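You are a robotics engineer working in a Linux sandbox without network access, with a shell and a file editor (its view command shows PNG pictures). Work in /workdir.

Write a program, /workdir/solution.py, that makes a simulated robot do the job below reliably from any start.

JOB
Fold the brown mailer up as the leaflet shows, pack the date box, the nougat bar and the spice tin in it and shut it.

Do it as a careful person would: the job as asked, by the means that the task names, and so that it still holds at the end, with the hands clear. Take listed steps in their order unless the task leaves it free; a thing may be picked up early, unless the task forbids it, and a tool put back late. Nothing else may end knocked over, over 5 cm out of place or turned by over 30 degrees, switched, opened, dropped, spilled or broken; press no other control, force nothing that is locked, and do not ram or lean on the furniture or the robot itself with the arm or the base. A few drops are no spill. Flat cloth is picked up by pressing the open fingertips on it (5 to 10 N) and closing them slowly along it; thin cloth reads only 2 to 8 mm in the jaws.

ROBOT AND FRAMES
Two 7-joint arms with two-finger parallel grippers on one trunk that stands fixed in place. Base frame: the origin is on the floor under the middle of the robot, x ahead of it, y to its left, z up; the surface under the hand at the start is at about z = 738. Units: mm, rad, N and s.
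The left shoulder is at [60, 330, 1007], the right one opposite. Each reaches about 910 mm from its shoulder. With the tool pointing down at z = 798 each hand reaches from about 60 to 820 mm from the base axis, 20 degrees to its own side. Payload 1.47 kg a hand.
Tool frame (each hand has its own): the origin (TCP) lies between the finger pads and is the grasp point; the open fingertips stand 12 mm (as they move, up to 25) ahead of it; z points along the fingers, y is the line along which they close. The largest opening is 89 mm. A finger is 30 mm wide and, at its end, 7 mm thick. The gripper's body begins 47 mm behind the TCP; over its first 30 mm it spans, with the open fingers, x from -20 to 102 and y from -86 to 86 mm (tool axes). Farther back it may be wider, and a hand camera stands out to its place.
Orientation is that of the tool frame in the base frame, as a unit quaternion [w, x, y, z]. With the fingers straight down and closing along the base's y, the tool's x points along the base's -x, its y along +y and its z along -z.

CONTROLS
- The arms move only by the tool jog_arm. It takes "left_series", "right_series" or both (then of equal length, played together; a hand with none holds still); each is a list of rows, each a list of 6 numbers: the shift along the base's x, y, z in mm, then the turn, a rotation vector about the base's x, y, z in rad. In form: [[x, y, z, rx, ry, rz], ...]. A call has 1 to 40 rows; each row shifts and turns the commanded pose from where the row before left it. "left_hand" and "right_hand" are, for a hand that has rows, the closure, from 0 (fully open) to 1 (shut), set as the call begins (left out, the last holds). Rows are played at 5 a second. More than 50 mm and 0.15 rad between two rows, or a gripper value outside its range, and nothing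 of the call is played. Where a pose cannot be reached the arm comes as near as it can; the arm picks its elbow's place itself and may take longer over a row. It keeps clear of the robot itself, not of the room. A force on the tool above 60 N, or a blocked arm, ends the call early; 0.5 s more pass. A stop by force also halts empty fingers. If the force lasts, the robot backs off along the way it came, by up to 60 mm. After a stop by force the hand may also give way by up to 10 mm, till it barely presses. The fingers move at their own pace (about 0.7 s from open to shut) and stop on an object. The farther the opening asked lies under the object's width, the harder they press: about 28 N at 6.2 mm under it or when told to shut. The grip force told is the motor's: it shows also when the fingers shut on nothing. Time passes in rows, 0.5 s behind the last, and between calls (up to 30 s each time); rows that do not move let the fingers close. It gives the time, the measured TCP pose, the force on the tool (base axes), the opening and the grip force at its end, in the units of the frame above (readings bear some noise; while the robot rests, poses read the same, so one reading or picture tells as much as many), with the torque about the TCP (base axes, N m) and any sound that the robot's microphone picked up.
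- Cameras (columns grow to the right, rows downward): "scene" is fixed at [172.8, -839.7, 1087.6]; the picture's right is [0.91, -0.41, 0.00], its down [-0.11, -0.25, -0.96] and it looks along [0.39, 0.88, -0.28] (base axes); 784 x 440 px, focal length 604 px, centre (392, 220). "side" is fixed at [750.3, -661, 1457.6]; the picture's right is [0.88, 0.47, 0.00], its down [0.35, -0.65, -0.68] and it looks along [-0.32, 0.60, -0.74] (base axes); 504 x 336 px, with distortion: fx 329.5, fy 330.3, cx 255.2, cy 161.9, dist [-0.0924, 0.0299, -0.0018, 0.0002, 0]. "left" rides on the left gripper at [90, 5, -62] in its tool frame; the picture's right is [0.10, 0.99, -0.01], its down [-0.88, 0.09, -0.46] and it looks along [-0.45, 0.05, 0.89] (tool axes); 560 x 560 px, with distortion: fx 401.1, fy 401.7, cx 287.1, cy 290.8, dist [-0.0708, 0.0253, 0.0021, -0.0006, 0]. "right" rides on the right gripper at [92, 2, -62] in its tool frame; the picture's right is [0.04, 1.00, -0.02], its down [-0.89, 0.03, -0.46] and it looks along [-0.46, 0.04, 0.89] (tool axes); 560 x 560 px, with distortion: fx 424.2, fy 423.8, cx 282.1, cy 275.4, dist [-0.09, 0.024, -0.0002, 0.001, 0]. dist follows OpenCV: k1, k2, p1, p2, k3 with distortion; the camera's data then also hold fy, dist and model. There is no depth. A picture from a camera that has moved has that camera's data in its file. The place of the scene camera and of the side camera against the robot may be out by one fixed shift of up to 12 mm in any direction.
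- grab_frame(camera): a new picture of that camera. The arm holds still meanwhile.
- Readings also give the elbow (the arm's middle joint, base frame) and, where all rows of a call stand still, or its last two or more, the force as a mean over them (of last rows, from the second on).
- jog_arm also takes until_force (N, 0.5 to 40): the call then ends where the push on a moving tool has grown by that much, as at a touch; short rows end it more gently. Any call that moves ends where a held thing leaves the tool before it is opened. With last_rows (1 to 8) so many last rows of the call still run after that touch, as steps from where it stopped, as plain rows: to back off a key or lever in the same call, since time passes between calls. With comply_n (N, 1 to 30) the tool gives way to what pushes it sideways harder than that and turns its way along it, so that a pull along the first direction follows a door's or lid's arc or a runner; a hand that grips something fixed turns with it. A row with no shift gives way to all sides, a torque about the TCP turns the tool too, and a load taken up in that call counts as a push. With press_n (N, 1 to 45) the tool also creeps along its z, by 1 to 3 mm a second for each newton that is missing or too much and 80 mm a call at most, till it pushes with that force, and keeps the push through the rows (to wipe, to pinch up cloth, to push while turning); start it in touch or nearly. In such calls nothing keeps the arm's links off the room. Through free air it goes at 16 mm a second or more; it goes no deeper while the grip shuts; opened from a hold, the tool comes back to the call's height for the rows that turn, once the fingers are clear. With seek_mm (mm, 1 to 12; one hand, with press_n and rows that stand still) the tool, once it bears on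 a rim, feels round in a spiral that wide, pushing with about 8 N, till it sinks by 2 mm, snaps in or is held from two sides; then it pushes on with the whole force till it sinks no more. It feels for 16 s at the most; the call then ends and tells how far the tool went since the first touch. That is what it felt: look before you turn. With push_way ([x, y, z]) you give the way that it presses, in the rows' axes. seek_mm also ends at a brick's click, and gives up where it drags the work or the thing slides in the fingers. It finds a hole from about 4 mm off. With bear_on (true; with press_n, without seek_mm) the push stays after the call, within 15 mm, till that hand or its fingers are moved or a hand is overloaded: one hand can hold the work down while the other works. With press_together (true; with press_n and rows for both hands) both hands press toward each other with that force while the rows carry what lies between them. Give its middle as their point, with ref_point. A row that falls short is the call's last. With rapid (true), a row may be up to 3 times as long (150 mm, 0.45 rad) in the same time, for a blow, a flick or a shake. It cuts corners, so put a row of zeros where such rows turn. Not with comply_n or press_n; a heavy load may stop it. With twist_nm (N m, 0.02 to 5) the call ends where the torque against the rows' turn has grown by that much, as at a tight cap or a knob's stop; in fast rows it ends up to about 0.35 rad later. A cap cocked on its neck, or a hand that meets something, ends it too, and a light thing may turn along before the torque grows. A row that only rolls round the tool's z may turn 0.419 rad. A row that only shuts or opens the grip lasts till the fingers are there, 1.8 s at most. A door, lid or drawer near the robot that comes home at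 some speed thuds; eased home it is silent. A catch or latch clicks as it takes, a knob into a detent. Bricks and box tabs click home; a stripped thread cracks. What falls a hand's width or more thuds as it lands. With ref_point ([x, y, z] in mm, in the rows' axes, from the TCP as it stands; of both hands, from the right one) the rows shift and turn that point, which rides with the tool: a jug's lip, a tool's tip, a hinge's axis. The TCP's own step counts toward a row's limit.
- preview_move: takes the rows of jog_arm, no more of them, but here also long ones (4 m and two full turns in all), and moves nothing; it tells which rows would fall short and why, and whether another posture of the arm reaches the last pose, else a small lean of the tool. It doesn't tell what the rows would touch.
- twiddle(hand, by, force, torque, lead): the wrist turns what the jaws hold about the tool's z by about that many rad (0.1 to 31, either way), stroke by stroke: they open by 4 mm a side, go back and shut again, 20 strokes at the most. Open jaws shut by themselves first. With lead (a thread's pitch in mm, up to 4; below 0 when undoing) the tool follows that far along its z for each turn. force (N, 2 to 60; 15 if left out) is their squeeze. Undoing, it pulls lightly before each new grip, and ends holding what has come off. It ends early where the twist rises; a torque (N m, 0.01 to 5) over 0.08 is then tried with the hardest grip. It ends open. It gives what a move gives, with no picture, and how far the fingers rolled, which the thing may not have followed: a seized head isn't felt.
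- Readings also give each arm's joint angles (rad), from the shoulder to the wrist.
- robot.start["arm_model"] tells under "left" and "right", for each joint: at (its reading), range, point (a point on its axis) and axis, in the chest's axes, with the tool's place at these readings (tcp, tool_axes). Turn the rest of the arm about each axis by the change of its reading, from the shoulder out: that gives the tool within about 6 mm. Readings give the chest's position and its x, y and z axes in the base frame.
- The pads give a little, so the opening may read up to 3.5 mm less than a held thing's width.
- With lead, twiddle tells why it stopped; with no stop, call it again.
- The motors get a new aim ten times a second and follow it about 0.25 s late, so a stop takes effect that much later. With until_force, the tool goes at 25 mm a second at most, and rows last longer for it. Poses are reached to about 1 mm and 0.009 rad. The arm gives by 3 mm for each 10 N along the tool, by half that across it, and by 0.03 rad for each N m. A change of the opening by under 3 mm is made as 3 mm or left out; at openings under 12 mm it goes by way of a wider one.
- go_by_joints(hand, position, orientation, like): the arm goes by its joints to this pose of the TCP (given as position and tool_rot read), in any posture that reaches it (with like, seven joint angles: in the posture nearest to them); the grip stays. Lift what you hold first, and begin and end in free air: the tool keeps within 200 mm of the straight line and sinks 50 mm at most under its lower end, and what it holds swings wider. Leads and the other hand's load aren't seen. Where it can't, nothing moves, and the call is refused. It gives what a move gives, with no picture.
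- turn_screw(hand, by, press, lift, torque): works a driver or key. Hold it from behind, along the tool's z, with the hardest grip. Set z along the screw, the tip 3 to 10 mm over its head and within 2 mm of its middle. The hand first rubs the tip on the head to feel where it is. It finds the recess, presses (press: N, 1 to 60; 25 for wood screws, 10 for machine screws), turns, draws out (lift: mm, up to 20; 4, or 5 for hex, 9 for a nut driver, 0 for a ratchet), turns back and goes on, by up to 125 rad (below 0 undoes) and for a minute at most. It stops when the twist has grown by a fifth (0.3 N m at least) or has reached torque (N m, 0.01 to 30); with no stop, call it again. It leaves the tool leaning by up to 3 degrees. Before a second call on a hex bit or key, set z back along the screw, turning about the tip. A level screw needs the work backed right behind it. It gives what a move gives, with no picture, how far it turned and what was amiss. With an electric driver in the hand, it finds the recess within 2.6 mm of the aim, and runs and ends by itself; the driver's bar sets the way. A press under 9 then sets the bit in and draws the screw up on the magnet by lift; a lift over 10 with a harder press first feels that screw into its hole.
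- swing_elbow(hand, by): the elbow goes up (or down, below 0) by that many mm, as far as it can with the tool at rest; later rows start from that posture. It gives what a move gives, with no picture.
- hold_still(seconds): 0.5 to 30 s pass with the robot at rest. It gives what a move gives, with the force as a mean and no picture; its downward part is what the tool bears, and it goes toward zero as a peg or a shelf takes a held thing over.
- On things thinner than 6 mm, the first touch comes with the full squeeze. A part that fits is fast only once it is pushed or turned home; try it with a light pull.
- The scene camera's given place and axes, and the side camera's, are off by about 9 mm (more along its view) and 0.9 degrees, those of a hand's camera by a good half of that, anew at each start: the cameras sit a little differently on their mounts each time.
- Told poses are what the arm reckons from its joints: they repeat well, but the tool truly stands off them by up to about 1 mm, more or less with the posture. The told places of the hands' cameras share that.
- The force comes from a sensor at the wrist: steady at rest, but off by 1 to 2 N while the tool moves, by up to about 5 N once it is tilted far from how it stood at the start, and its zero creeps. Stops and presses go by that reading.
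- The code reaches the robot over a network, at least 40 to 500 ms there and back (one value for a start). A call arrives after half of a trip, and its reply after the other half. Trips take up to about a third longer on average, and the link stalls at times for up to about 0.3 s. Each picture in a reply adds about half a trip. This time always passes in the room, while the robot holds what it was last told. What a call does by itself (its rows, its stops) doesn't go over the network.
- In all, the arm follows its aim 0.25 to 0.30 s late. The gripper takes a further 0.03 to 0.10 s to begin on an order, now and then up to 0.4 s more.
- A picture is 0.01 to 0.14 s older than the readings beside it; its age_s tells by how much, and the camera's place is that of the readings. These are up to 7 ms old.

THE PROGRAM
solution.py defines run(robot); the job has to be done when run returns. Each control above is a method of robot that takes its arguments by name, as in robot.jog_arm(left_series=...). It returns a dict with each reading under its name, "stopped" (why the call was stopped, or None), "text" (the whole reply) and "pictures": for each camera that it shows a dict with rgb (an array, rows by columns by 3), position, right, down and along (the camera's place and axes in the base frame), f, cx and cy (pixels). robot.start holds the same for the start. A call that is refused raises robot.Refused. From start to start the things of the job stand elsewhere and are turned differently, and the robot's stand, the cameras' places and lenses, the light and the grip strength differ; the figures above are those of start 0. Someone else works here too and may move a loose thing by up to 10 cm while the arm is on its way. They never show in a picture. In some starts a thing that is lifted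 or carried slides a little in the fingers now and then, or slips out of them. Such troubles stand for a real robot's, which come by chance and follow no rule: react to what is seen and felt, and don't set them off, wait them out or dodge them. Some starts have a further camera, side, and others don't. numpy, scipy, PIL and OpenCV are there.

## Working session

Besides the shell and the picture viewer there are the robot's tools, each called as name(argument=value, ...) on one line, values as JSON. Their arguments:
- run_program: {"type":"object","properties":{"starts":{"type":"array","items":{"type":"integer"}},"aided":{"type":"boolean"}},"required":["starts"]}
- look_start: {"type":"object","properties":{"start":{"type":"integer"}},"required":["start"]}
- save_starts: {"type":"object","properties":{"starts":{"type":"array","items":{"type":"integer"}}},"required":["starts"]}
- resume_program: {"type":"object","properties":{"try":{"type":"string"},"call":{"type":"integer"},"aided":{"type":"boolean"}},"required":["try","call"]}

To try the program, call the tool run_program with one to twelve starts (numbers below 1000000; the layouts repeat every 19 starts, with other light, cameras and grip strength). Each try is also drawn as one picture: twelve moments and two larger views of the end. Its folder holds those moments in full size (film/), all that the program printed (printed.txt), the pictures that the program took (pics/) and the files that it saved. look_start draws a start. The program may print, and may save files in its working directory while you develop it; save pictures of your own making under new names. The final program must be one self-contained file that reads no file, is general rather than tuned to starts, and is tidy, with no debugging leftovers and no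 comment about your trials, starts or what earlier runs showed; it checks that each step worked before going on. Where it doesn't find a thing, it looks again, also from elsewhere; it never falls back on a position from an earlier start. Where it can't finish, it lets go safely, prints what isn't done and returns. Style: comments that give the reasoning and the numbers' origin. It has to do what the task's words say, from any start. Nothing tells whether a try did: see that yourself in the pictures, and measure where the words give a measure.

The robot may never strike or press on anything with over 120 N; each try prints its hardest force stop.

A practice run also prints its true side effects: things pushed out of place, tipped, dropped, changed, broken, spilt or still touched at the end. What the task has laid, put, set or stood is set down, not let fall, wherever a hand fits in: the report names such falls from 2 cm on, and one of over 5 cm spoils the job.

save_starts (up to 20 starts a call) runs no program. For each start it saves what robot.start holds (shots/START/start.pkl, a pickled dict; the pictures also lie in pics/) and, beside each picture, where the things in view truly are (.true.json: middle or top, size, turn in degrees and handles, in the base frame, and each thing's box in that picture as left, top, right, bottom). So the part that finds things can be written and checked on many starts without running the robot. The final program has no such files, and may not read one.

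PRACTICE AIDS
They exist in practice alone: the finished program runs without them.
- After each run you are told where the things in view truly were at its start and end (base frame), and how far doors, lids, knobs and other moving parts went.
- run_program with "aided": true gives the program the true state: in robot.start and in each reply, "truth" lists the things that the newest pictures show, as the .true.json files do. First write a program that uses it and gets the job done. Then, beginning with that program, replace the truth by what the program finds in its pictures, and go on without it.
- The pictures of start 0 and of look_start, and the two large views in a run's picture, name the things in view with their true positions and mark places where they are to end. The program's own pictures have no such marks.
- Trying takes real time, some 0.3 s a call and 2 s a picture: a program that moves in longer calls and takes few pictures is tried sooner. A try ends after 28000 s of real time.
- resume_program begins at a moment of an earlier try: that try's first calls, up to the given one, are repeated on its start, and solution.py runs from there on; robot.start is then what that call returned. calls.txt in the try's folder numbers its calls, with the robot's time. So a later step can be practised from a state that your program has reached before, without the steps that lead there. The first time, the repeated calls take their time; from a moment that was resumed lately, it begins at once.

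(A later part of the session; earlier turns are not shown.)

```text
truly, at the end (base frame, mm): brown mailer middle [514.0, 3.0, 738.0], turned 88.0 degrees; date box middle [484.0, 10.0, 749.0], turned -92.0 degrees; brown mailer inside top [510.0, 3.0, 740.0], turned 88.0 degrees; nougat bar middle [534.0, 1.0, 748.0], turned 88.0 degrees; spice tin middle [503.0, 4.0, 767.0], turned -130.0 degrees; brown mailer right wall top middle [517.0, 91.0, 797.0], turned to 87.6 degrees (shut 90.0, open 0.0); brown mailer left wall top middle [511.0, -84.0, 797.0], turned to 87.2 degrees (shut 90.0, open 0.0); brown mailer left front ear middle [543.0, -85.0, 766.0], turned to 89.5 degrees (shut 90.0, open 0.0); brown mailer right outer wall middle [517.0, 94.0, 768.0], turned to 89.5 degrees (shut 90.0, open 0.0); brown mailer left outer wall middle [511.0, -88.0, 768.0], turned to 89.5 degrees (shut 90.0, open 0.0); brown mailer right front ear middle [548.0, 90.0, 766.0], turned to 89.5 degrees (shut 90.0, open 0.0); brown mailer right lid wing middle [516.0, 83.0, 773.0], turned to 89.7 degrees (shut 90.0, open 0.0); brown mailer right inner wall middle [516.0, 87.0, 768.0], turned to 91.7 degrees (shut 90.0, open 0.0); brown mailer left lid wing middle [511.0, -76.0, 773.0], turned to 89.4 degrees (shut 90.0, open 0.0); brown mailer left inner wall middle [511.0, -81.0, 768.0], turned to 92.1 degrees (shut 90.0, open 0.0); brown mailer right back ear middle [486.0, 92.0, 766.0], turned to 89.5 degrees (shut 90.0, open 0.0)
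truly, parts that move: brown mailer left inner wall turns from 90 (shut) to 0 (open) degrees: 0 at the start, 0 to 110.3 on the way, 92.1 at the end; brown mailer left front ear turns from 90 (shut) to 0 (open) degrees: -0 at the start, -0.9 to 155.1 on the way, 89.5 at the end; brown mailer left wall top turns from 90 (shut) to 0 (open) degrees: 0 at the start, -0.3 to 96.5 on the way, 87.2 at the end; brown mailer left outer wall turns from 90 (shut) to 0 (open) degrees: -0 at the start, -0 to 90 on the way, 89.5 at the end; brown mailer right back ear turns from 90 (shut) to 0 (open) degrees: -0 at the start, -0 to 151.7 on the way, 89.5 at the end; brown mailer right lid wing turns from 90 (shut) to 0 (open) degrees: 0 at the start, 0 to 151.5 on the way, 89.7 at the end; brown mailer right wall top turns from 90 (shut) to 0 (open) degrees: 0 at the start, -0.3 to 97.9 on the way, 87.6 at the end; brown mailer right inner wall turns from 90 (shut) to 0 (open) degrees: 0 at the start, 0 to 109.8 on the way, 91.7 at the end
The mailer is folded, packed and shut.

start 159: the program ran to its end; ended at 1425 s after 760 calls; force stops 0; side effects: none; picture: runs/097_start159/film.png
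truly, at the start (base frame, mm): brown mailer middle [487.0, 98.0, 736.0], turned -167.0 degrees; date box middle [582.0, -391.0, 744.0], turned 117.0 degrees; brown mailer inside top [488.0, 94.0, 738.0], turned -167.0 degrees; nougat bar middle [539.0, 413.0, 743.0], turned -158.0 degrees; spice tin middle [472.0, -254.0, 744.0], turned 109.0 degrees; brown mailer right lid wing middle [427.0, -91.0, 736.0], turned to 0.0 degrees (shut 90.0, open 0.0); brown mailer tuck flap middle [544.0, -145.0, 736.0], turned to -0.0 degrees (shut 90.0, open 0.0); brown mailer lid middle [525.0, -67.0, 736.0], turned to -0.0 degrees (shut 90.0, open 0.0); brown mailer front wall middle [467.0, 181.0, 736.0], turned to 0.0 degrees (shut 90.0, open 0.0); brown mailer right back ear middle [397.0, -9.0, 736.0], turned to 0.0 degrees (shut 90.0, open 0.0); brown mailer right front ear middle [358.0, 155.0, 736.0], turned to -0.0 degrees (shut 90.0, open 0.0); brown mailer back wall middle [506.0, 15.0, 736.0], turned to -0.0 degrees (shut 90.0, open 0.0); brown mailer right outer wall middle [370.0, 71.0, 736.0], turned to -0.0 degrees (shut 90.0, open 0.0); brown mailer right wall top middle [338.0, 64.0, 736.0], turned to -0.0 degrees (shut 90.0, open 0.0); brown mailer left front ear middle [577.0, 206.0, 736.0], turned to -0.0 degrees (shut 90.0, open 0.0); brown mailer left lid wing middle [624.0, -45.0, 736.0], turned to 0.0 degrees (shut 90.0, open 0.0)
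truly, at the end (base frame, mm): brown mailer middle [516.0, 10.0, 736.0], turned 89.0 degrees; date box middle [487.0, 9.0, 747.0], turned 90.0 degrees; brown mailer inside top [512.0, 10.0, 738.0], turned 89.0 degrees; nougat bar middle [536.0, 13.0, 746.0], turned -91.0 degrees; spice tin middle [508.0, 13.0, 765.0], turned 104.0 degrees; brown mailer right wall top middle [517.0, 98.0, 794.0], turned to 87.3 degrees (shut 90.0, open 0.0); brown mailer left wall top middle [515.0, -77.0, 794.0], turned to 88.8 degrees (shut 90.0, open 0.0); brown mailer right outer wall middle [517.0, 101.0, 766.0], turned to 89.5 degrees (shut 90.0, open 0.0); brown mailer left front ear middle [547.0, -78.0, 764.0], turned to 89.5 degrees (shut 90.0, open 0.0); brown mailer left outer wall middle [515.0, -81.0, 766.0], turned to 89.5 degrees (shut 90.0, open 0.0); brown mailer right front ear middle [549.0, 98.0, 764.0], turned to 89.5 degrees (shut 90.0, open 0.0); brown mailer right inner wall middle [517.0, 94.0, 766.0], turned to 92.0 degrees (shut 90.0, open 0.0); brown mailer right lid wing middle [517.0, 90.0, 771.0], turned to 90.7 degrees (shut 90.0, open 0.0); brown mailer left inner wall middle [515.0, -73.0, 766.0], turned to 90.5 degrees (shut 90.0, open 0.0); brown mailer left lid wing middle [514.0, -69.0, 771.0], turned to 90.2 degrees (shut 90.0, open 0.0); brown mailer right back ear middle [486.0, 98.0, 764.0], turned to 89.5 degrees (shut 90.0, open 0.0)
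truly, parts that move: brown mailer right lid wing turns from 90 (shut) to 0 (open) degrees: 0 at the start, 0 to 153 on the way, 90.7 at the end; brown mailer tuck flap turns from 90 (shut) to 0 (open) degrees: -0 at the start, -0 to 113.9 on the way, 88.3 at the end; brown mailer lid turns from 90 (shut) to 0 (open) degrees: -0 at the start, -71.6 to 91.3 on the way, 91.3 at the end; brown mailer front wall turns from 90 (shut) to 0 (open) degrees: 0 at the start, 0 to 123.5 on the way, 89.3 at the end; brown mailer right back ear turns from 90 (shut) to 0 (open) degrees: 0 at the start, 0 to 151.2 on the way, 89.5 at the end; brown mailer right front ear turns from 90 (shut) to 0 (open) degrees: -0 at the start, -0.5 to 152.9 on the way, 89.5 at the end; brown mailer back wall turns from 90 (shut) to 0 (open) degrees: -0 at the start, -0 to 129.4 on the way, 91 at the end; brown mailer right outer wall turns from 90 (shut) to 0 (open) degrees: -0 at the start, -0.4 to 90.5 on the way, 89.5 at the end
The mailer is folded, packed and shut.

start 152: the program ran to its end; ended at 1396 s after 766 calls; force stops 0; side effects: none; picture: runs/097_start152/film.png
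truly, at the start (base frame, mm): brown mailer middle [526.0, -83.0, 740.0], turned 13.0 degrees; date box middle [646.0, 200.0, 747.0], turned -87.0 degrees; brown mailer inside top [525.0, -79.0, 741.0], turned 13.0 degrees; nougat bar middle [544.0, -395.0, 747.0], turned -104.0 degrees; spice tin middle [423.0, -280.0, 748.0], turned 29.0 degrees; brown mailer left front ear middle [436.0, -190.0, 740.0], turned to -0.0 degrees (shut 90.0, open 0.0); brown mailer front wall middle [545.0, -166.0, 740.0], turned to 0.0 degrees (shut 90.0, open 0.0); brown mailer left lid wing middle [390.0, 60.0, 740.0], turned to 0.0 degrees (shut 90.0, open 0.0); brown mailer left back ear middle [398.0, -26.0, 740.0], turned to 0.0 degrees (shut 90.0, open 0.0); brown mailer lid middle [488.0, 82.0, 740.0], turned to -0.0 degrees (shut 90.0, open 0.0); brown mailer tuck flap middle [470.0, 160.0, 740.0], turned to -0.0 degrees (shut 90.0, open 0.0); brown mailer left outer wall middle [409.0, -110.0, 740.0], turned to -0.0 degrees (shut 90.0, open 0.0); brown mailer back wall middle [507.0, 0.0, 740.0], turned to -0.0 degrees (shut 90.0, open 0.0); brown mailer left wall top middle [378.0, -117.0, 740.0], turned to -0.0 degrees (shut 90.0, open 0.0); brown mailer left inner wall middle [347.0, -124.0, 740.0], turned to 0.0 degrees (shut 90.0, open 0.0); brown mailer right front ear middle [654.0, -140.0, 740.0], turned to -0.0 degrees (shut 90.0, open 0.0)
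truly, at the end (base frame, mm): brown mailer middle [509.0, 14.0, 740.0], turned 92.0 degrees; date box middle [481.0, 9.0, 750.0], turned -87.0 degrees; brown mailer inside top [505.0, 13.0, 741.0], turned 92.0 degrees; nougat bar middle [529.0, 17.0, 750.0], turned -87.0 degrees; spice tin middle [498.0, 12.0, 769.0], turned 32.0 degrees; brown mailer left wall top middle [512.0, -74.0, 798.0], turned to 89.3 degrees (shut 90.0, open 0.0); brown mailer right wall top middle [506.0, 101.0, 798.0], turned to 92.7 degrees (shut 90.0, open 0.0); brown mailer left outer wall middle [512.0, -77.0, 769.0], turned to 89.5 degrees (shut 90.0, open 0.0); brown mailer right front ear middle [538.0, 102.0, 768.0], turned to 89.5 degrees (shut 90.0, open 0.0); brown mailer left front ear middle [544.0, -73.0, 768.0], turned to 89.5 degrees (shut 90.0, open 0.0); brown mailer right outer wall middle [506.0, 105.0, 769.0], turned to 89.5 degrees (shut 90.0, open 0.0); brown mailer left inner wall middle [512.0, -70.0, 769.0], turned to 90.0 degrees (shut 90.0, open 0.0); brown mailer left lid wing middle [511.0, -66.0, 774.0], turned to 90.9 degrees (shut 90.0, open 0.0); brown mailer right inner wall middle [506.0, 97.0, 769.0], turned to 86.5 degrees (shut 90.0, open 0.0); brown mailer right lid wing middle [506.0, 92.0, 774.0], turned to 91.5 degrees (shut 90.0, open 0.0); brown mailer left back ear middle [481.0, -75.0, 767.0], turned to 89.5 degrees (shut 90.0, open 0.0)
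truly, parts that move: brown mailer left front ear turns from 90 (shut) to 0 (open) degrees: -0 at the start, -0.8 to 152.9 on the way, 89.5 at the end; brown mailer front wall turns from 90 (shut) to 0 (open) degrees: 0 at the start, 0 to 127.8 on the way, 89.2 at the end; brown mailer left lid wing turns from 90 (shut) to 0 (open) degrees: 0 at the start, -0.1 to 153.5 on the way, 90.9 at the end; brown mailer left back ear turns from 90 (shut) to 0 (open) degrees: 0 at the start, 0 to 151.6 on the way, 89.5 at the end; brown mailer lid turns from 90 (shut) to 0 (open) degrees: -0 at the start, -70.4 to 91.2 on the way, 91.2 at the end; brown mailer tuck flap turns from 90 (shut) to 0 (open) degrees: -0 at the start, -0 to 115.8 on the way, 88.4 at the end; brown mailer left outer wall turns from 90 (shut) to 0 (open) degrees: -0 at the start, -0 to 90 on the way, 89.5 at the end; brown mailer back wall turns from 90 (shut) to 0 (open) degrees: -0 at the start, -0 to 129.9 on the way, 91.2 at the end
The mailer is folded, packed and shut.

start 170: the program ran to its end; ended at 1418 s after 697 calls; force stops 0; side effects: none; picture: runs/097_start170/film.png
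truly, at the start (base frame, mm): brown mailer middle [476.0, -28.0, 750.0], turned -84.0 degrees; date box middle [698.0, 354.0, 758.0], turned -34.0 degrees; brown mailer inside top [480.0, -28.0, 752.0], turned -84.0 degrees; nougat bar middle [491.0, -304.0, 757.0], turned -77.0 degrees; spice tin middle [816.0, -224.0, 757.0], turned -133.0 degrees; brown mailer left inner wall middle [456.0, 155.0, 750.0], turned to 0.0 degrees (shut 90.0, open 0.0); brown mailer left wall top middle [460.0, 123.0, 750.0], turned to 0.0 degrees (shut 90.0, open 0.0); brown mailer left outer wall middle [463.0, 91.0, 750.0], turned to -0.0 degrees (shut 90.0, open 0.0); brown mailer left front ear middle [380.0, 74.0, 750.0], turned to -0.0 degrees (shut 90.0, open 0.0); brown mailer right front ear middle [405.0, -149.0, 750.0], turned to -0.0 degrees (shut 90.0, open 0.0); brown mailer right wall top middle [493.0, -179.0, 750.0], turned to 0.0 degrees (shut 90.0, open 0.0); brown mailer right inner wall middle [497.0, -211.0, 750.0], turned to 0.0 degrees (shut 90.0, open 0.0); brown mailer left back ear middle [548.0, 93.0, 750.0], turned to 0.0 degrees (shut 90.0, open 0.0); brown mailer right outer wall middle [490.0, -147.0, 750.0], turned to -0.0 degrees (shut 90.0, open 0.0); brown mailer front wall middle [392.0, -37.0, 750.0], turned to 0.0 degrees (shut 90.0, open 0.0); brown mailer right back ear middle [573.0, -130.0, 750.0], turned to 0.0 degrees (shut 90.0, open 0.0)
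truly, at the end (base frame, mm): brown mailer middle [503.0, 4.0, 750.0], turned 92.0 degrees; date box middle [471.0, 0.0, 761.0], turned -88.0 degrees; brown mailer inside top [499.0, 4.0, 752.0], turned 92.0 degrees; nougat bar middle [520.0, 8.0, 760.0], turned 93.0 degrees; spice tin middle [492.0, 4.0, 778.0], turned -85.0 degrees; brown mailer left wall top middle [505.0, -84.0, 808.0], turned to 87.9 degrees (shut 90.0, open 0.0); brown mailer right wall top middle [500.0, 92.0, 808.0], turned to 93.4 degrees (shut 90.0, open 0.0); brown mailer right front ear middle [532.0, 93.0, 778.0], turned to 89.5 degrees (shut 90.0, open 0.0); brown mailer left front ear middle [537.0, -83.0, 778.0], turned to 89.5 degrees (shut 90.0, open 0.0); brown mailer left outer wall middle [505.0, -87.0, 779.0], turned to 89.5 degrees (shut 90.0, open 0.0); brown mailer right outer wall middle [500.0, 95.0, 779.0], turned to 89.5 degrees (shut 90.0, open 0.0); brown mailer left inner wall middle [505.0, -80.0, 780.0], turned to 91.3 degrees (shut 90.0, open 0.0); brown mailer left lid wing middle [505.0, -75.0, 785.0], turned to 90.5 degrees (shut 90.0, open 0.0); brown mailer right lid wing middle [500.0, 83.0, 785.0], turned to 90.9 degrees (shut 90.0, open 0.0); brown mailer right inner wall middle [500.0, 88.0, 779.0], turned to 85.8 degrees (shut 90.0, open 0.0); brown mailer left back ear middle [474.0, -85.0, 777.0], turned to 89.5 degrees (shut 90.0, open 0.0)
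truly, parts that move: brown mailer left inner wall turns from 90 (shut) to 0 (open) degrees: 0 at the start, 0 to 109.8 on the way, 91.3 at the end; brown mailer left wall top turns from 90 (shut) to 0 (open) degrees: 0 at the start, -0.3 to 94.7 on the way, 87.9 at the end; brown mailer left outer wall turns from 90 (shut) to 0 (open) degrees: -0 at the start, -0.3 to 90.4 on the way, 89.5 at the end; brown mailer left front ear turns from 90 (shut) to 0 (open) degrees: -0 at the start, -0.6 to 154 on the way, 89.5 at the end; brown mailer right front ear turns from 90 (shut) to 0 (open) degrees: -0 at the start, -0.5 to 150.9 on the way, 89.5 at the end; brown mailer right wall top turns from 90 (shut) to 0 (open) degrees: 0 at the start, -0.3 to 99.3 on the way, 93.4 at the end; brown mailer right inner wall turns from 90 (shut) to 0 (open) degrees: 0 at the start, 0 to 108.6 on the way, 85.8 at the end; brown mailer left back ear turns from 90 (shut) to 0 (open) degrees: 0 at the start, -0.2 to 149.3 on the way, 89.5 at the end
The mailer is folded, packed and shut.

start 165: the program ran to its end; ended at 1407 s after 715 calls; force stops 0; side effects: none; picture: runs/097_start165/film.png
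truly, at the start (base frame, mm): brown mailer middle [600.0, 165.0, 745.0], turned 168.0 degrees; date box middle [757.0, -125.0, 752.0], turned 172.0 degrees; brown mailer inside top [599.0, 161.0, 746.0], turned 168.0 degrees; nougat bar middle [550.0, 461.0, 752.0], turned 17.0 degrees; spice tin middle [602.0, -245.0, 752.0], turned -80.0 degrees; brown mailer right inner wall middle [419.0, 202.0, 745.0], turned to 0.0 degrees (shut 90.0, open 0.0); brown mailer right wall top middle [451.0, 196.0, 745.0], turned to 0.0 degrees (shut 90.0, open 0.0); brown mailer right outer wall middle [482.0, 189.0, 745.0], turned to -0.0 degrees (shut 90.0, open 0.0); brown mailer right front ear middle [507.0, 270.0, 745.0], turned to -0.0 degrees (shut 90.0, open 0.0); brown mailer right back ear middle [473.0, 105.0, 745.0], turned to 0.0 degrees (shut 90.0, open 0.0); brown mailer right lid wing middle [466.0, 19.0, 745.0], turned to 0.0 degrees (shut 90.0, open 0.0); brown mailer front wall middle [617.0, 248.0, 745.0], turned to 0.0 degrees (shut 90.0, open 0.0); brown mailer back wall middle [582.0, 81.0, 745.0], turned to -0.0 degrees (shut 90.0, open 0.0); brown mailer lid middle [565.0, -1.0, 745.0], turned to -0.0 degrees (shut 90.0, open 0.0)
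truly, at the end (base frame, mm): brown mailer middle [497.0, -8.0, 745.0], turned 98.0 degrees; date box middle [467.0, -10.0, 755.0], turned -82.0 degrees; brown mailer inside top [493.0, -8.0, 746.0], turned 98.0 degrees; nougat bar middle [516.0, -1.0, 755.0], turned 97.0 degrees; spice tin middle [487.0, -13.0, 773.0], turned -100.0 degrees; brown mailer left wall top middle [509.0, -94.0, 803.0], turned to 87.9 degrees (shut 90.0, open 0.0); brown mailer right wall top middle [485.0, 79.0, 803.0], turned to 90.6 degrees (shut 90.0, open 0.0); brown mailer left outer wall middle [510.0, -98.0, 774.0], turned to 89.5 degrees (shut 90.0, open 0.0); brown mailer right front ear middle [517.0, 84.0, 773.0], turned to 89.5 degrees (shut 90.0, open 0.0); brown mailer left front ear middle [541.0, -90.0, 773.0], turned to 89.5 degrees (shut 90.0, open 0.0); brown mailer left lid wing middle [508.0, -87.0, 779.0], turned to 89.1 degrees (shut 90.0, open 0.0); brown mailer left inner wall middle [509.0, -91.0, 775.0], turned to 91.4 degrees (shut 90.0, open 0.0); brown mailer right outer wall middle [485.0, 83.0, 774.0], turned to 89.5 degrees (shut 90.0, open 0.0); brown mailer left back ear middle [478.0, -99.0, 772.0], turned to 89.5 degrees (shut 90.0, open 0.0); brown mailer right lid wing middle [486.0, 71.0, 779.0], turned to 89.7 degrees (shut 90.0, open 0.0); brown mailer right inner wall middle [486.0, 76.0, 774.0], turned to 88.7 degrees (shut 90.0, open 0.0)
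truly, parts that move: brown mailer right inner wall turns from 90 (shut) to 0 (open) degrees: 0 at the start, 0 to 104.3 on the way, 88.7 at the end; brown mailer right wall top turns from 90 (shut) to 0 (open) degrees: 0 at the start, -0.3 to 98.5 on the way, 90.6 at the end; brown mailer right outer wall turns from 90 (shut) to 0 (open) degrees: -0 at the start, -0.6 to 90.5 on the way, 89.5 at the end; brown mailer right front ear turns from 90 (shut) to 0 (open) degrees: -0 at the start, -1 to 150.6 on the way, 89.5 at the end; brown mailer right back ear turns from 90 (shut) to 0 (open) degrees: 0 at the start, 0 to 150.5 on the way, 89.5 at the end; brown mailer right lid wing turns from 90 (shut) to 0 (open) degrees: 0 at the start, 0 to 151.1 on the way, 89.7 at the end; brown mailer front wall turns from 90 (shut) to 0 (open) degrees: 0 at the start, 0 to 132.3 on the way, 89.3 at the end; brown mailer back wall turns from 90 (shut) to 0 (open) degrees: -0 at the start, -0.4 to 129.7 on the way, 91.1 at the end
The mailer is folded, packed and shut.
```

```bash
cd /workdir; dev/st 097_start162 3 0 220 | head -60
```

```text
== 3 lift the lid's edge (try 0) call 136 t213
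 137 reach_under_lid:1173/rest t217 L[230.1 -31.5 161.8]F[-1 0 0]w88.9/0 R[-227.7 -27.2 163.3]F[-0 0 -0]w88.9/0 
 138 reach_under_lid:1174/look t220 R[-148.0 3.7 258.2]F[0 0 -0]w88.9/0.2 
@139 look [518.8 -0.1 742.7 90.0]  sh[0.90 0.90] 
 140 reach_under_lid:1177 t227 R[-103.1 272.0 17.9]F[-0 1 -0]w0.0/23 
 141 reach_under_lid:1178 t228 R[-96.4 271.5 6.6]F[-0 1 -0]w0.0/22 stopped in row 2 (right hand): the force on the tool passed its limit at 60 N (the readings are from after the stop)
## Setback while trying to lift the lid's edge: stopped in row 2 (right hand): the force on the tool passed its limit at 60 N (the readings are from after the stop); the commanded pose is now the measured one
 142 ease_off:589 t230 R[-95.6 271.0 6.6]F[0 -0 2]w18.0/0.2 
 143 free:746/lift t231 R[-96.1 271.5 96.0]F[-0 1 -0]w18.0/0 
 144 let_go:761 t236 L[230.7 -32.0 161.6]F[-0 -0 0]w88.9/0.1 R[-229.5 -31.1 149.1]F[0 0 -0]w18.0/0.2 
```

```bash
cd /workdir && grep -n "^def \|^class " src/*.py | awk -F'[:(]' '{printf "%s:%s:%s; ", substr($1,5,1),$2,$3} END{print ""}'; cat dev/st
```

```text
a:30:class Setback; a:34:def rotation; a:38:def cos_sin; a:42:def nearest; a:47:def rectangle; a:70:def die_cut; a:101:def edge_samples; a:121:class Mailer; b:13:class Picture; b:78:def contrast; b:85:def search_mailer; b:105:def find_edges; b:123:def fit_mailer; b:168:def shadow; b:178:def scan_crease; b:193:def patches; b:208:def find_good; c:11:def tip_reach; c:17:def pose; c:26:def tool_frame; c:31:def turn_and_lean; c:40:def raised; c:44:def bearing; c:49:def stretch; c:57:class Hands; d:15:class Bench; e:12:def outline; e:19:def choose_grip; e:45:def holds; e:50:def close_gently; e:69:def look_closely; e:81:def take_hold; e:116:def carry; e:122:def put_down; e:133:def picked_up; e:163:def covered;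 e:171:def distance; e:177:def route; e:190:def swept; e:198:def free_place; e:219:def set_aside; e:234:def aside; e:239:def in_nook; e:246:def next_stroke; e:267:def half_turns; e:279:def slide_blank; e:307:def feel_height; e:321:def calibrate; e:335:def find_things; e:341:def lay_out; f:10:def fold; f:30:def hold_down; f:37:def under_lid; f:47:def reach_under_lid; f:68:def lift_lid; f:83:def lift_front; f:117:def sweep_front; f:132:def sweep_back; f:152:def fold_walls; f:159:def sweep_ear; f:181:def fold_ears; f:195:def astride; f:200:def take_as_folded; f:204:def draw_ears; f:216:def pinch; f:221:def pinch_ears; f:233:def hold_upright; f:256:def pinch_wall; f:263:def flap_finger; f:270:def under_flap; f:276:def raise_outer_wall; f:293:def roll_inner_wall; f:320:def lock_inner_wall; f:349:def bend_outer_wall; f:358:def start_side_wall; f:368:def hold_ears; f:385:def fold_side_wall; f:402:def hold_front; f:410:def on_tuck; f:418:def pinch_tuck; f:425:def bend_tuck; f:436:def bend_wing; f:467:def lean_lid; f:478:def fold_left_flaps; f:483:def fold_right_flaps; g:10:def seen_in_box; g:25:def push_back; g:40:def slid; g:51:def seat; g:64:def put_in; g:83:def pack; g:101:def on_lid; g:110:def tuck_in; g:145:def shut_lid; g:192:def run; 
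#!/bin/bash
# st RUNDIR STEP [TRY] [width]: the log lines of one step
awk -v s="$2" -v t="(try ${3:-0})" '/^== /{on=($2==s && index($0,t))} on' $(ls /workdir/runs/$1/log.txt 2>/dev/null || ls /workdir/runs/$1*/log.txt) | cut -c1-${4:-165}
```

```bash
cd /workdir && cat src/c_hands.py; sed -n 1,116p src/f_fold.py
```

```text
# ---------------------------------------------------------------------------------------------
# Moving

SHOULDER = {"left": np.array([60.0, 330, 1007]), "right": np.array([60.0, -330, 1007])}
FULL = 88.7          # the largest opening
HALF_FINGER = 15.0   # half a finger's width
PAD = 6.5            # a fingertip's thickness; from 8 mm behind the tip on it is twice that
OUT_OF_REACH = "a pose is out of reach"


def tip_reach(opening):
    """How far the fingertips stand ahead of the TCP. The fingers swing on 55 mm links, which
    gives 12 mm when they are open and 24.4 mm when they are shut."""
    return np.sqrt(55.0 ** 2 - (opening / 2 - 9) ** 2) - 29.9


def pose(x, y, z, turn=0.0, lean=(0.0, 0.0), opening=0.0, point=(0.0, 0.0, 0.0)):
    """A hand's pose as nine numbers that can be blended.

    x, y, z is where a point of the fingers is; point gives that point in the tool's axes, from
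    the middle between the fingertips at this opening. The fingers point down with the camera
    toward the bearing turn; then the wrist is leaned toward +x and +y by lean."""
    return np.array([x, y, z, turn, *lean, point[0], point[1], point[2] + tip_reach(opening)])


def tool_frame(p):
    axes = rotation((-p[5], p[4], 0)) @ rotation((0, 0, p[3])) @ np.diag([1.0, -1, -1])
    return p[:3] - axes @ p[6:], axes


def turn_and_lean(axes, near):
    """The reverse of tool_frame; of the turns that are 360 apart, the one nearest to near."""
    up = -axes[:, 2]
    level = np.hypot(up[0], up[1])
    lean = np.degrees(np.arctan2(level, up[2])) * up[:2] / max(level, 1e-9)
    camera = rotation((lean[1], -lean[0], 0)) @ axes[:, 0]
    return nearest(np.degrees(np.arctan2(camera[1], camera[0])), near), lean


def raised(p, by):
    return p + by * np.eye(9)[2]


def bearing(hand, place):
    """From the shoulder to a place. With the camera turned this way the wrist is mid-range."""
    return np.degrees(np.arctan2(place[1] - SHOULDER[hand][1], place[0] - SHOULDER[hand][0]))


def stretch(hand, p):
    """From the shoulder to the wrist joint, which the arm model has 247 mm behind the TCP and
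    76 mm beside the tool's axis. The straight arm spans 644 mm."""
    tcp, axes = tool_frame(p)
    x, y, z = (SHOULDER[hand] - tcp) @ axes
    return np.hypot(np.hypot(x, y) - 76, z + 247)


class Hands:
    """Both arms, moved along paths of poses in the base frame."""

    def __init__(self, robot):
        self.robot = robot
        self.reading = robot.start
        self.clicks = dict.fromkeys(HANDS, 0)   # heard while that hand moved
        # jog_arm takes steps from the commanded pose, so that pose is tracked here.
        self.aim = {hand: pose(0, 0, 0) for hand in HANDS}
        for hand in HANDS:
            self.resync(hand)

    def force(self, hand):
        return np.array(self.reading[f"{hand}_wrist_force"], float)

    def opening(self, hand):
        return self.reading[f"{hand}_gripper_width"]

    def squeeze(self, hand):
        return self.reading[f"{hand}_finger_force"]

    def joints(self, hand):
        return self.reading[f"{hand}_joint angles"]

    def measured(self, hand):
        """The measured pose, for the same point of the fingers as the aim and turned like it."""
        w, x, y, z = self.reading[f"{hand}_tool_rot"]
        axes = Rotation.from_quat([x, y, z, w]).as_matrix()
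        tcp = np.array(self.reading[f"{hand}_position"], float)
        turn, lean = turn_and_lean(axes, self.aim[hand][3])
        point = self.aim[hand][6:]
        return np.r_[tcp + axes @ point, turn, lean, point]

    def resync(self, hand):
        self.aim[hand] = self.measured(hand)

    def go_by_joints(self, hand, p, like):
        tcp, axes = tool_frame(p)
        x, y, z, w = Rotation.from_matrix(axes).as_quat().tolist()
        self.reading = self.robot.go_by_joints(hand=hand, position=tcp.tolist(),
                                               orientation=[w, x, y, z], like=like)
        self.aim[hand] = p
        self.resync(hand)

    def rows(self, paths, speed):
        """The paths cut into rows. These are played at 5 a second and may turn by 8.6 degrees."""
        track = {hand: [self.aim[hand]] for hand in paths}
        for goals in zip(*(np.reshape(path, (-1, 9)) for path in paths.values())):
            legs = [(poses[-1], goal) for poses, goal in zip(track.values(), goals)]
            rows = max(max(np.linalg.norm(tool_frame(b)[0] - tool_frame(a)[0]) / (speed / 5),
                           (abs(b[3] - a[3]) + np.linalg.norm(b[4:6] - a[4:6])) / 8.2, 1)
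                       for a, b in legs)
            for poses, (a, b) in zip(track.values(), legs):
                poses += list(np.linspace(a, b, int(np.ceil(rows)) + 1)[1:])
        return {hand: poses[1:] for hand, poses in track.items()}

    def move(self, paths, openings=None, speed=150, **options):
        """Take each hand through its poses, at speed (mm/s) at most. True if a touch ended it."""
        for hand, opening in (openings or {}).items():
            options[f"{hand}_hand"] = float(np.clip(1 - opening / FULL, 0, 1))
        ahead = self.rows(paths, speed)
        stops = 0
        while any(ahead.values()):
            part = {hand: poses[:40] for hand, poses in ahead.items()}
            stopped = self.play(part, options)
            done = 40
            if stopped:
                if "as was asked" in stopped:
                    return True
                misses = sum(np.linalg.norm((np.array(poses) - self.aim[hand])[:, :6], axis=1)
                             for hand, poses in part.items())
                done = int(misses.argmin())
                stops += 1
                # A path goes on past a pose that was nearly reached. It also goes on when a
                # "held thing" is lost, as that is told too when card slides off a finger that
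                # only pushed it; whoever carries something checks the grip.
                nearly = stopped == OUT_OF_REACH and self.shortfall() < 8
                if stops > 8 or not (nearly or "held thing left" in stopped):
                    raise Setback(stopped)
                done += nearly
            ahead = {hand: poses[done:] for hand, poses in ahead.items()}
            if stopped:
                ahead = self.rows(ahead, 240)   # the way back to the path may be over 50 mm long
        return False

    def play(self, part, options):
        """One call of jog_arm, a row for each pose. Gives why it ended early, or None."""
        series = {}
        for hand, poses in part.items():
            frames = [tool_frame(p) for p in [self.aim[hand]] + poses]
            series[f"{hand}_series"] = [
                np.r_[tcp - last_tcp, Rotation.from_matrix(axes @ last_axes.T).as_rotvec()].tolist()
                for (last_tcp, last_axes), (tcp, axes) in zip(frames, frames[1:])]
        self.reading = self.robot.jog_arm(**series, **options)
        stopped = self.reading["stopped"]
        if "out of reach" in self.reading["text"]:
            stopped = OUT_OF_REACH
        for hand, poses in part.items():
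            self.clicks[hand] += self.reading["text"].count("click")
            self.aim[hand] = poses[-1]
            if stopped:
                self.aim[hand] = poses[len(poses) // 2]   # less than a half turn from where it is
                self.resync(hand)
        return stopped

    def shortfall(self):
        told = re.findall(r"short by ([\d.]+) mm", self.reading["text"])
        return max(map(float, told), default=np.inf)

    def grip(self, hand, opening):
        self.move({hand: [self.aim[hand]] * 2}, {hand: opening})
        return self.opening(hand)

    def give(self, hand):
        """The way in which an arm yields to a push from below: for each mm upward, 0.55 mm away
        from its shoulder if the hand points down, and less if it lies level."""
        slant = np.interp(tool_frame(self.aim[hand])[1][2, 2], [-0.8, 0], [0.55, 0.1])
        return np.r_[np.multiply(slant, cos_sin(bearing(hand, self.aim[hand]))), 1]

    def bear_down(self, hand, force):
        """Press down, and keep pressing until this hand is moved again. The press goes straight
        against the arm's give, which would otherwise drag the work along."""
        way = -self.give(hand) / np.linalg.norm(self.give(hand))
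        self.move({hand: [self.aim[hand]] * 5}, press_n=float(-force * way[2]),
                  push_way=way.tolist(), bear_on=True)
        if self.force(hand)[2] < force / 2:
            raise Setback(f"the {hand} hand missed what it was to hold down")

    def ease_off(self, hand, opening):
        """End a press the way it came. The arm has yielded by about 1 mm for each 2 N."""
        self.resync(hand)
        back = self.give(hand) * max(self.force(hand)[2], 0) / 2
        self.move({hand: [self.aim[hand] + np.r_[back, np.zeros(6)]] * 2}, {hand: opening})

    def lift(self, hand, by, way=(0, 0, 1)):
        """A press has shifted the commanded pose, so that is read anew in free air."""
        self.move({hand: [self.aim[hand] + by * np.r_[way, np.zeros(6)]] * 2})
        self.resync(hand)

    def wait(self, seconds):
        self.reading = self.robot.hold_still(seconds=seconds)



# ---------------------------------------------------------------------------------------------
# Front wall, back wall and ears

# A motion that bends a crease, the angle that this leaves, and the least angle that will do.
Bend = namedtuple("Bend", "crease motion usual least")
HOLD = 33.0   # the press that keeps the blank from sliding on a slippery table


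def fold(bench, hand, hold, *bends):
    """While the other hand holds the mailer, make those of the bends that are still wanting."""
    bench.look(hand, view=AFAR)
    place = bench.mailer.origin.copy()
    hold(bench, OTHER[hand])
    for crease, motion, usual, least in bends:
        # A crease's angle shows best to a camera that looks along it.
        view = BESIDE if PANELS[crease].axis[0] else ABOVE
        angle = bench.look(hand, crease, view)
        if np.linalg.norm(bench.mailer.origin - place) > 15:
            raise Setback("the mailer has moved")
        if angle / least < 1 or not bench.tries:
            motion(bench, hand)
            bench.mailer.folds[crease] = usual
            bench.rest(hand)
            if bench.look(hand, crease, view) / least < 1:
                raise Setback(f"the {crease} crease isn't bent far enough")
    bench.let_go()


def hold_down(bench, hand, x=185.0):
    """Pin the blank with the open fingertips. The hand leans outward to leave the middle free."""
    bench.go(hand, [bench.at(hand, x, 0, z, 90, (22, 0), FULL, (HALF_FINGER, 0, 0))
                    for z in (100, 30, 18, 7)], FULL)
    bench.hands.bear_down(hand, HOLD)


def under_lid(bench, hand, angle=0, deep=28, off=6):
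    """Slanted fingers that reach this deep past a corner of the tuck flap and keep off its edge.
    Beside the table they are as far out along the flap as they can be. On the way in they slant
    less, or the wrist would come too near the shoulder."""
    c, s = cos_sin(angle)
    radius = np.interp(angle, [10, 25], [213, 195])
    return bench.at(hand, TUCK_X + off, WALL_Y + radius * c, radius * s, -90,
                    (22 if deep < 0 else 40, 0), point=(HALF_FINGER, 0, -deep))


def reach_under_lid(bench):
    """No finger fits under card that lies on the table, so the blank is drawn nearer until the
    tuck flap overhangs the table's edge by 22 mm. Gives the hand that finds room there."""
    while True:
        for hand in reversed(HANDS):
            bench.rest(*HANDS)
            bench.look(hand)
            way_in = [bench.at(hand, 200, 100, 130, -20), under_lid(bench, hand, 12, -45),
                      under_lid(bench, hand, deep=-25)]
            bench.go(hand, way_in, 0)
            bench.go(hand, under_lid(bench, hand), until_force=3)
            if bench.where(hand)[2] < 6:
                return hand
            bench.go(hand, way_in[::-1] + [bench.resting(hand)])
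            bench.unwind(hand)
        if bench.mailer.origin[0] < SPOT[0] - 50:
            raise Setback("the tuck flap doesn't overhang the table")
        bench.spot[0] = bench.mailer.origin[0] - 20
        lay_out(bench)


def lift_lid(bench):
    """Bent to 55 degrees, the back crease keeps enough for a finger to get under the lid."""
    hand = reach_under_lid(bench)
    hold_down(bench, OTHER[hand], x=30)
    bench.go(hand, [under_lid(bench, hand, angle, 28, 0)
                    for angle in (*range(5, 56, 5), 55, 45, 35, 25)]
             + [under_lid(bench, hand, 22, 28, 35), under_lid(bench, hand, 35, 0, 70)], speed=100)
    bench.mailer.folds["back"] = 18
    bench.rest(hand)
    bench.unwind(hand)   # so near its shoulder, the arm has had to twist itself
    if bench.look(hand, "back") < 11:
        raise Setback("the back crease isn't bent far enough")
    bench.let_go()


def lift_front(bench):
    """The front wall lies flat on the table. But when one hand presses just behind the bent back
    crease, the bottom tips up against its slanted tips, and the front edge meets the other hand's
    finger 19 mm above its end. A push buckles it upward."""
    tipped = 8

    def holder(z, y=WALL_Y + 6, lean=tipped):
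        return bench.at("left", -13, y, z, -180, (0, lean), point=(HALF_FINGER, 0, 0))

    def finger(angle, into, above=0):
        c, s = cos_sin(tipped + angle)
        return bench.at("right", 26, into - WALL_Y - WALL * c,
                        2 * WALL_Y * cos_sin(tipped)[1] + WALL * s - 19 + above, 90,
                        point=(0, -2 * PAD, 0))

    bench.look("right", view=AFAR)
    bench.go("left", [holder(z) for z in (130, 30, 18, 8)], 0)
    bench.hands.bear_down("left", HOLD)
    bench.go("right", [finger(0, -10, above) for above in (120, 30, 0)], 0)
    # Both arms together yield by about 1 mm for each newton.
    bench.go("right", [finger(0, 0), finger(0, 6)]
             + [finger(angle, np.interp(angle, [25, 60], [11 + bench.tries, 7]))
                for angle in (*range(0, 61, 5), 60)]
             + [finger(45, 0), finger(25, -12), finger(25, -14, 70)])
    # The lid's weight may keep the blank tipped, so the bottom is stroked down again.
    bench.hands.ease_off("left", 0)
    bench.hands.lift("left", 8)
    bench.go("left", [holder(8, 45, 0), holder(CARD, 30, 0)], speed=40)
    bench.let_go()
    bench.mailer.folds.update(front=28, back=12)
    if bench.look("right", "front") < 20:
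        raise Setback("the front crease isn't bent far enough")
```

```bash
cd /workdir && for t in 1 2; do dev/st 097_start162 3 $t 200 | head -24; done; for t in 0 1 2; do dev/st 097_start166 3 $t 200 | head -14; done
```

```text
== 3 lift the lid's edge (try 1) call 144 t236
 145 reach_under_lid:1173/rest t236 L[230.6 -32.0 161.7]F[-0 0 0]w88.9/0 R[-229.6 -30.9 149.1]F[-0 0 -0]w18.0/0 
 146 reach_under_lid:1174/look t240 R[-149.2 0.3 256.7]F[0 0 -0]w88.9/0.1 
@147 look [519.1 -0.2 742.7 90.0]  sh[0.90 0.90] 
 148 reach_under_lid:1177 t247 R[-103.6 268.5 16.9]F[-0 1 -0]w0.0/22 
 149 reach_under_lid:1178 t248 R[-98.0 269.0 6.5]F[0 1 0]w0.0/0.1 stopped in row 2 (right hand): the force on the tool passed its limit at 102 N (the readings are from after the stop)
## Setback while trying to lift the lid's edge: stopped in row 2 (right hand): the force on the tool passed its limit at 102 N (the readings are from after the stop); the commanded pose is now the mea
 150 ease_off:589 t250 R[-97.4 268.1 6.4]F[0 -1 2]w18.0/0.1 
 151 free:746/lift t251 R[-97.6 268.5 95.8]F[0 1 -0]w18.0/0 
 152 let_go:761 t256 L[230.9 -31.8 161.7]F[-0 0 0]w88.9/0 R[-229.1 -31.5 149.5]F[0 -0 -0]w18.0/0.1 
== 3 lift the lid's edge (try 2) call 152 t256
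 153 reach_under_lid:1173/rest t256 L[230.8 -31.8 161.7]F[-0 0 0]w88.9/0.1 R[-229.2 -30.6 149.5]F[-0 0 -0]w18.0/0.1 
 154 reach_under_lid:1174/look t260 R[-149.5 -0.6 257.1]F[0 -0 -0]w88.9/0 
@155 look [519.3 -0.3 742.7 90.0]  sh[0.84 0.84] 
 156 reach_under_lid:1177 t266 R[-104.1 269.3 17.2]F[0 1 -0]w0.0/23 
 157 reach_under_lid:1178 t268 R[-98.5 270.1 6.5]F[-1 2 2]w0.0/23 stopped in row 2 (right hand): touch
 158 reach_under_lid:1181 t273 R[-230.0 -30.6 149.7]F[0 0 -0]w0.0/23 
 159 unwind:662/lift t275 R[-229.9 -30.4 339.8]F[-0 0 0]w0.0/22 
 160 go_by_joints:496 t277 R[-329.8 -0.0 339.7]F[-0 0 -0]w0.0/23 
 161 reach_under_lid:1173/rest t279 L[231.0 -31.6 161.7]F[-0 0 0]w88.9/0 R[-230.1 -30.7 149.6]F[-0 0 -0]w0.0/23 
 162 reach_under_lid:1174/look t282 L[150.7 -0.6 256.6]F[-0 -0 0]w88.9/0.1 
@163 look [519.2 -0.4 742.7 90.1]  sh[0.92 0.92] 
 164 reach_under_lid:1177 t289 L[105.8 269.5 16.9]F[-0 0 1]w0.0/22 
 165 reach_under_lid:1178 t291 L[99.6 268.8 6.3]F[-1 2 3]w0.0/23 stopped in row 2 (left hand): touch
 166 reach_under_lid:1181 t296 L[230.4 -31.0 150.0]F[-0 0 0]w0.0/23 
 167 unwind:662/lift t298 L[230.6 -30.5 339.9]F[-0 0 0]w0.0/23 
 168 go_by_joints:496 t300 L[330.2 -0.8 339.9]F[-0 0 0]w0.0/22 
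 169 survey:713 t303 L[450.4 -1.3 402.4]F[-0 0 0]w88.9/0 R[-450.2 0.3 402.1]F[0 0 -0]w88.9/0 
 172 survey:713 t306 L[170.3 -0.7 402.5]F[-0 0 0]w88.9/0 R[-169.7 -0.6 402.5]F[0 0 -0]w88.9/0.1 
@174 date box [589 -384 119 116 48] 
@174 nougat bar [478 334 180 95 30] 
@174 spice tin [440 -408 1 56 53] 
@174 survey [518.9 -0.0 742.7 90.0]  sh[0.90] 
 175 slide_blank:1049 t311 L[169.7 -79.1 142.6]F[-0 0 0]w88.9/0 R[-169.2 79.0 142.5]F[0 0 -0]w88.9/0.1 
== 3 lift the lid's edge (try 0) call 91 t182
 92 reach_under_lid:1173/rest t186 L[228.8 -26.6 163.9]F[-0 -0 -0]w88.7/0 R[-229.9 -28.4 162.3]F[0 -0 0]w88.7/0 
 93 reach_under_lid:1174/look t190 R[-149.4 1.4 256.6]F[-0 -0 -0]w88.7/0.1 
@94 look [520.4 -0.9 749.2 90.0]  sh[0.93 0.93] 
 95 reach_under_lid:1177 t197 R[-103.5 269.8 17.4]F[-0 0 0]w0.0/20 
 96 reach_under_lid:1178 t199 R[-92.9 268.8 -4.6]F[1 1 0]w0.0/0 stopped in row 2 (right hand): the force on the tool passed its limit at 103 N (the readings are from after the stop)
## Setback while trying to lift the lid's edge: stopped in row 2 (right hand): the force on the tool passed its limit at 103 N (the readings are from after the stop); the commanded pose is now the mea
 97 ease_off:589 t200 R[-91.9 270.3 -5.1]F[1 4 1]w18.0/0.1 
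 98 free:746/lift t202 R[-92.8 268.1 84.1]F[-0 -0 0]w18.0/0.1 
 99 let_go:761 t207 L[228.3 -25.8 164.0]F[0 -0 -0]w88.7/0 R[-229.7 -30.5 149.5]F[-0 -0 -0]w18.0/0 
== 3 lift the lid's edge (try 1) call 99 t207
 100 reach_under_lid:1173/rest t208 L[228.3 -25.8 164.1]F[0 -0 -0]w88.7/0 R[-229.5 -29.9 149.4]F[-0 -0 -0]w18.0/0.1 
 101 reach_under_lid:1174/look t211 R[-149.0 -0.5 257.0]F[-0 0 -0]w88.7/0.1 
@102 look [520.3 -0.7 749.2 90.0]  sh[0.93 0.93] 
 103 reach_under_lid:1177 t218 R[-103.6 268.5 17.6]F[0 -0 0]w0.0/19 
 104 reach_under_lid:1178 t220 R[-92.7 268.8 -4.5]F[0 1 1]w0.0/0.1 stopped in row 2 (right hand): the force on the tool passed its limit at 60 N (the readings are from after the stop)
## Setback while trying to lift the lid's edge: stopped in row 2 (right hand): the force on the tool passed its limit at 60 N (the readings are from after the stop); the commanded pose is now the meas
 105 ease_off:589 t221 R[-91.8 270.1 -5.1]F[0 4 2]w18.0/0.1 
 106 free:746/lift t223 R[-92.2 268.4 85.6]F[-0 0 0]w18.0/0.2 
 107 let_go:761 t227 L[228.1 -25.8 164.1]F[0 -0 -0]w88.7/0 R[-230.0 -30.4 148.4]F[0 -0 -0]w18.0/0.1 
== 3 lift the lid's edge (try 2) call 107 t227
 108 reach_under_lid:1173/rest t228 L[228.1 -25.9 164.1]F[-0 -0 -0]w88.7/0 R[-229.9 -29.9 148.4]F[-0 -0 -0]w18.0/0.1 
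 109 reach_under_lid:1174/look t232 R[-149.7 -0.2 256.3]F[-0 -0 0]w88.7/0.1 
@110 look [520.2 -0.9 749.2 90.0]  sh[0.92 0.92] 
 111 reach_under_lid:1177 t239 R[-104.6 269.1 16.4]F[0 -0 0]w0.0/18 
 112 reach_under_lid:1178 t241 R[-95.0 268.0 -4.9]F[-0 1 1]w0.0/18 stopped in row 2 (right hand): touch
 113 reach_under_lid:1181 t246 R[-230.8 -30.1 150.4]F[-0 -0 -0]w0.0/19 
 114 unwind:662/lift t248 R[-230.2 -29.0 340.3]F[-0 -0 0]w0.0/19 
 115 go_by_joints:496 t250 R[-329.0 0.3 340.5]F[-0 -0 0]w0.0/18 
 116 reach_under_lid:1173/rest t252 L[228.6 -26.0 164.0]F[0 -0 -0]w88.7/0 R[-229.7 -30.1 149.6]F[-0 -0 -0]w0.0/19 
 117 reach_under_lid:1174/look t255 L[147.7 3.6 258.4]F[0 -0 -0]w88.7/0.1 
@118 look [520.4 -0.8 749.2 90.1]  sh[0.83 0.83] 
 119 reach_under_lid:1177 t262 L[103.0 273.5 18.2]F[0 -0 -0]w0.0/19 
 120 reach_under_lid:1178 t266 L[73.7 273.3 -29.7]F[1 -0 -1]w0.0/19 
```

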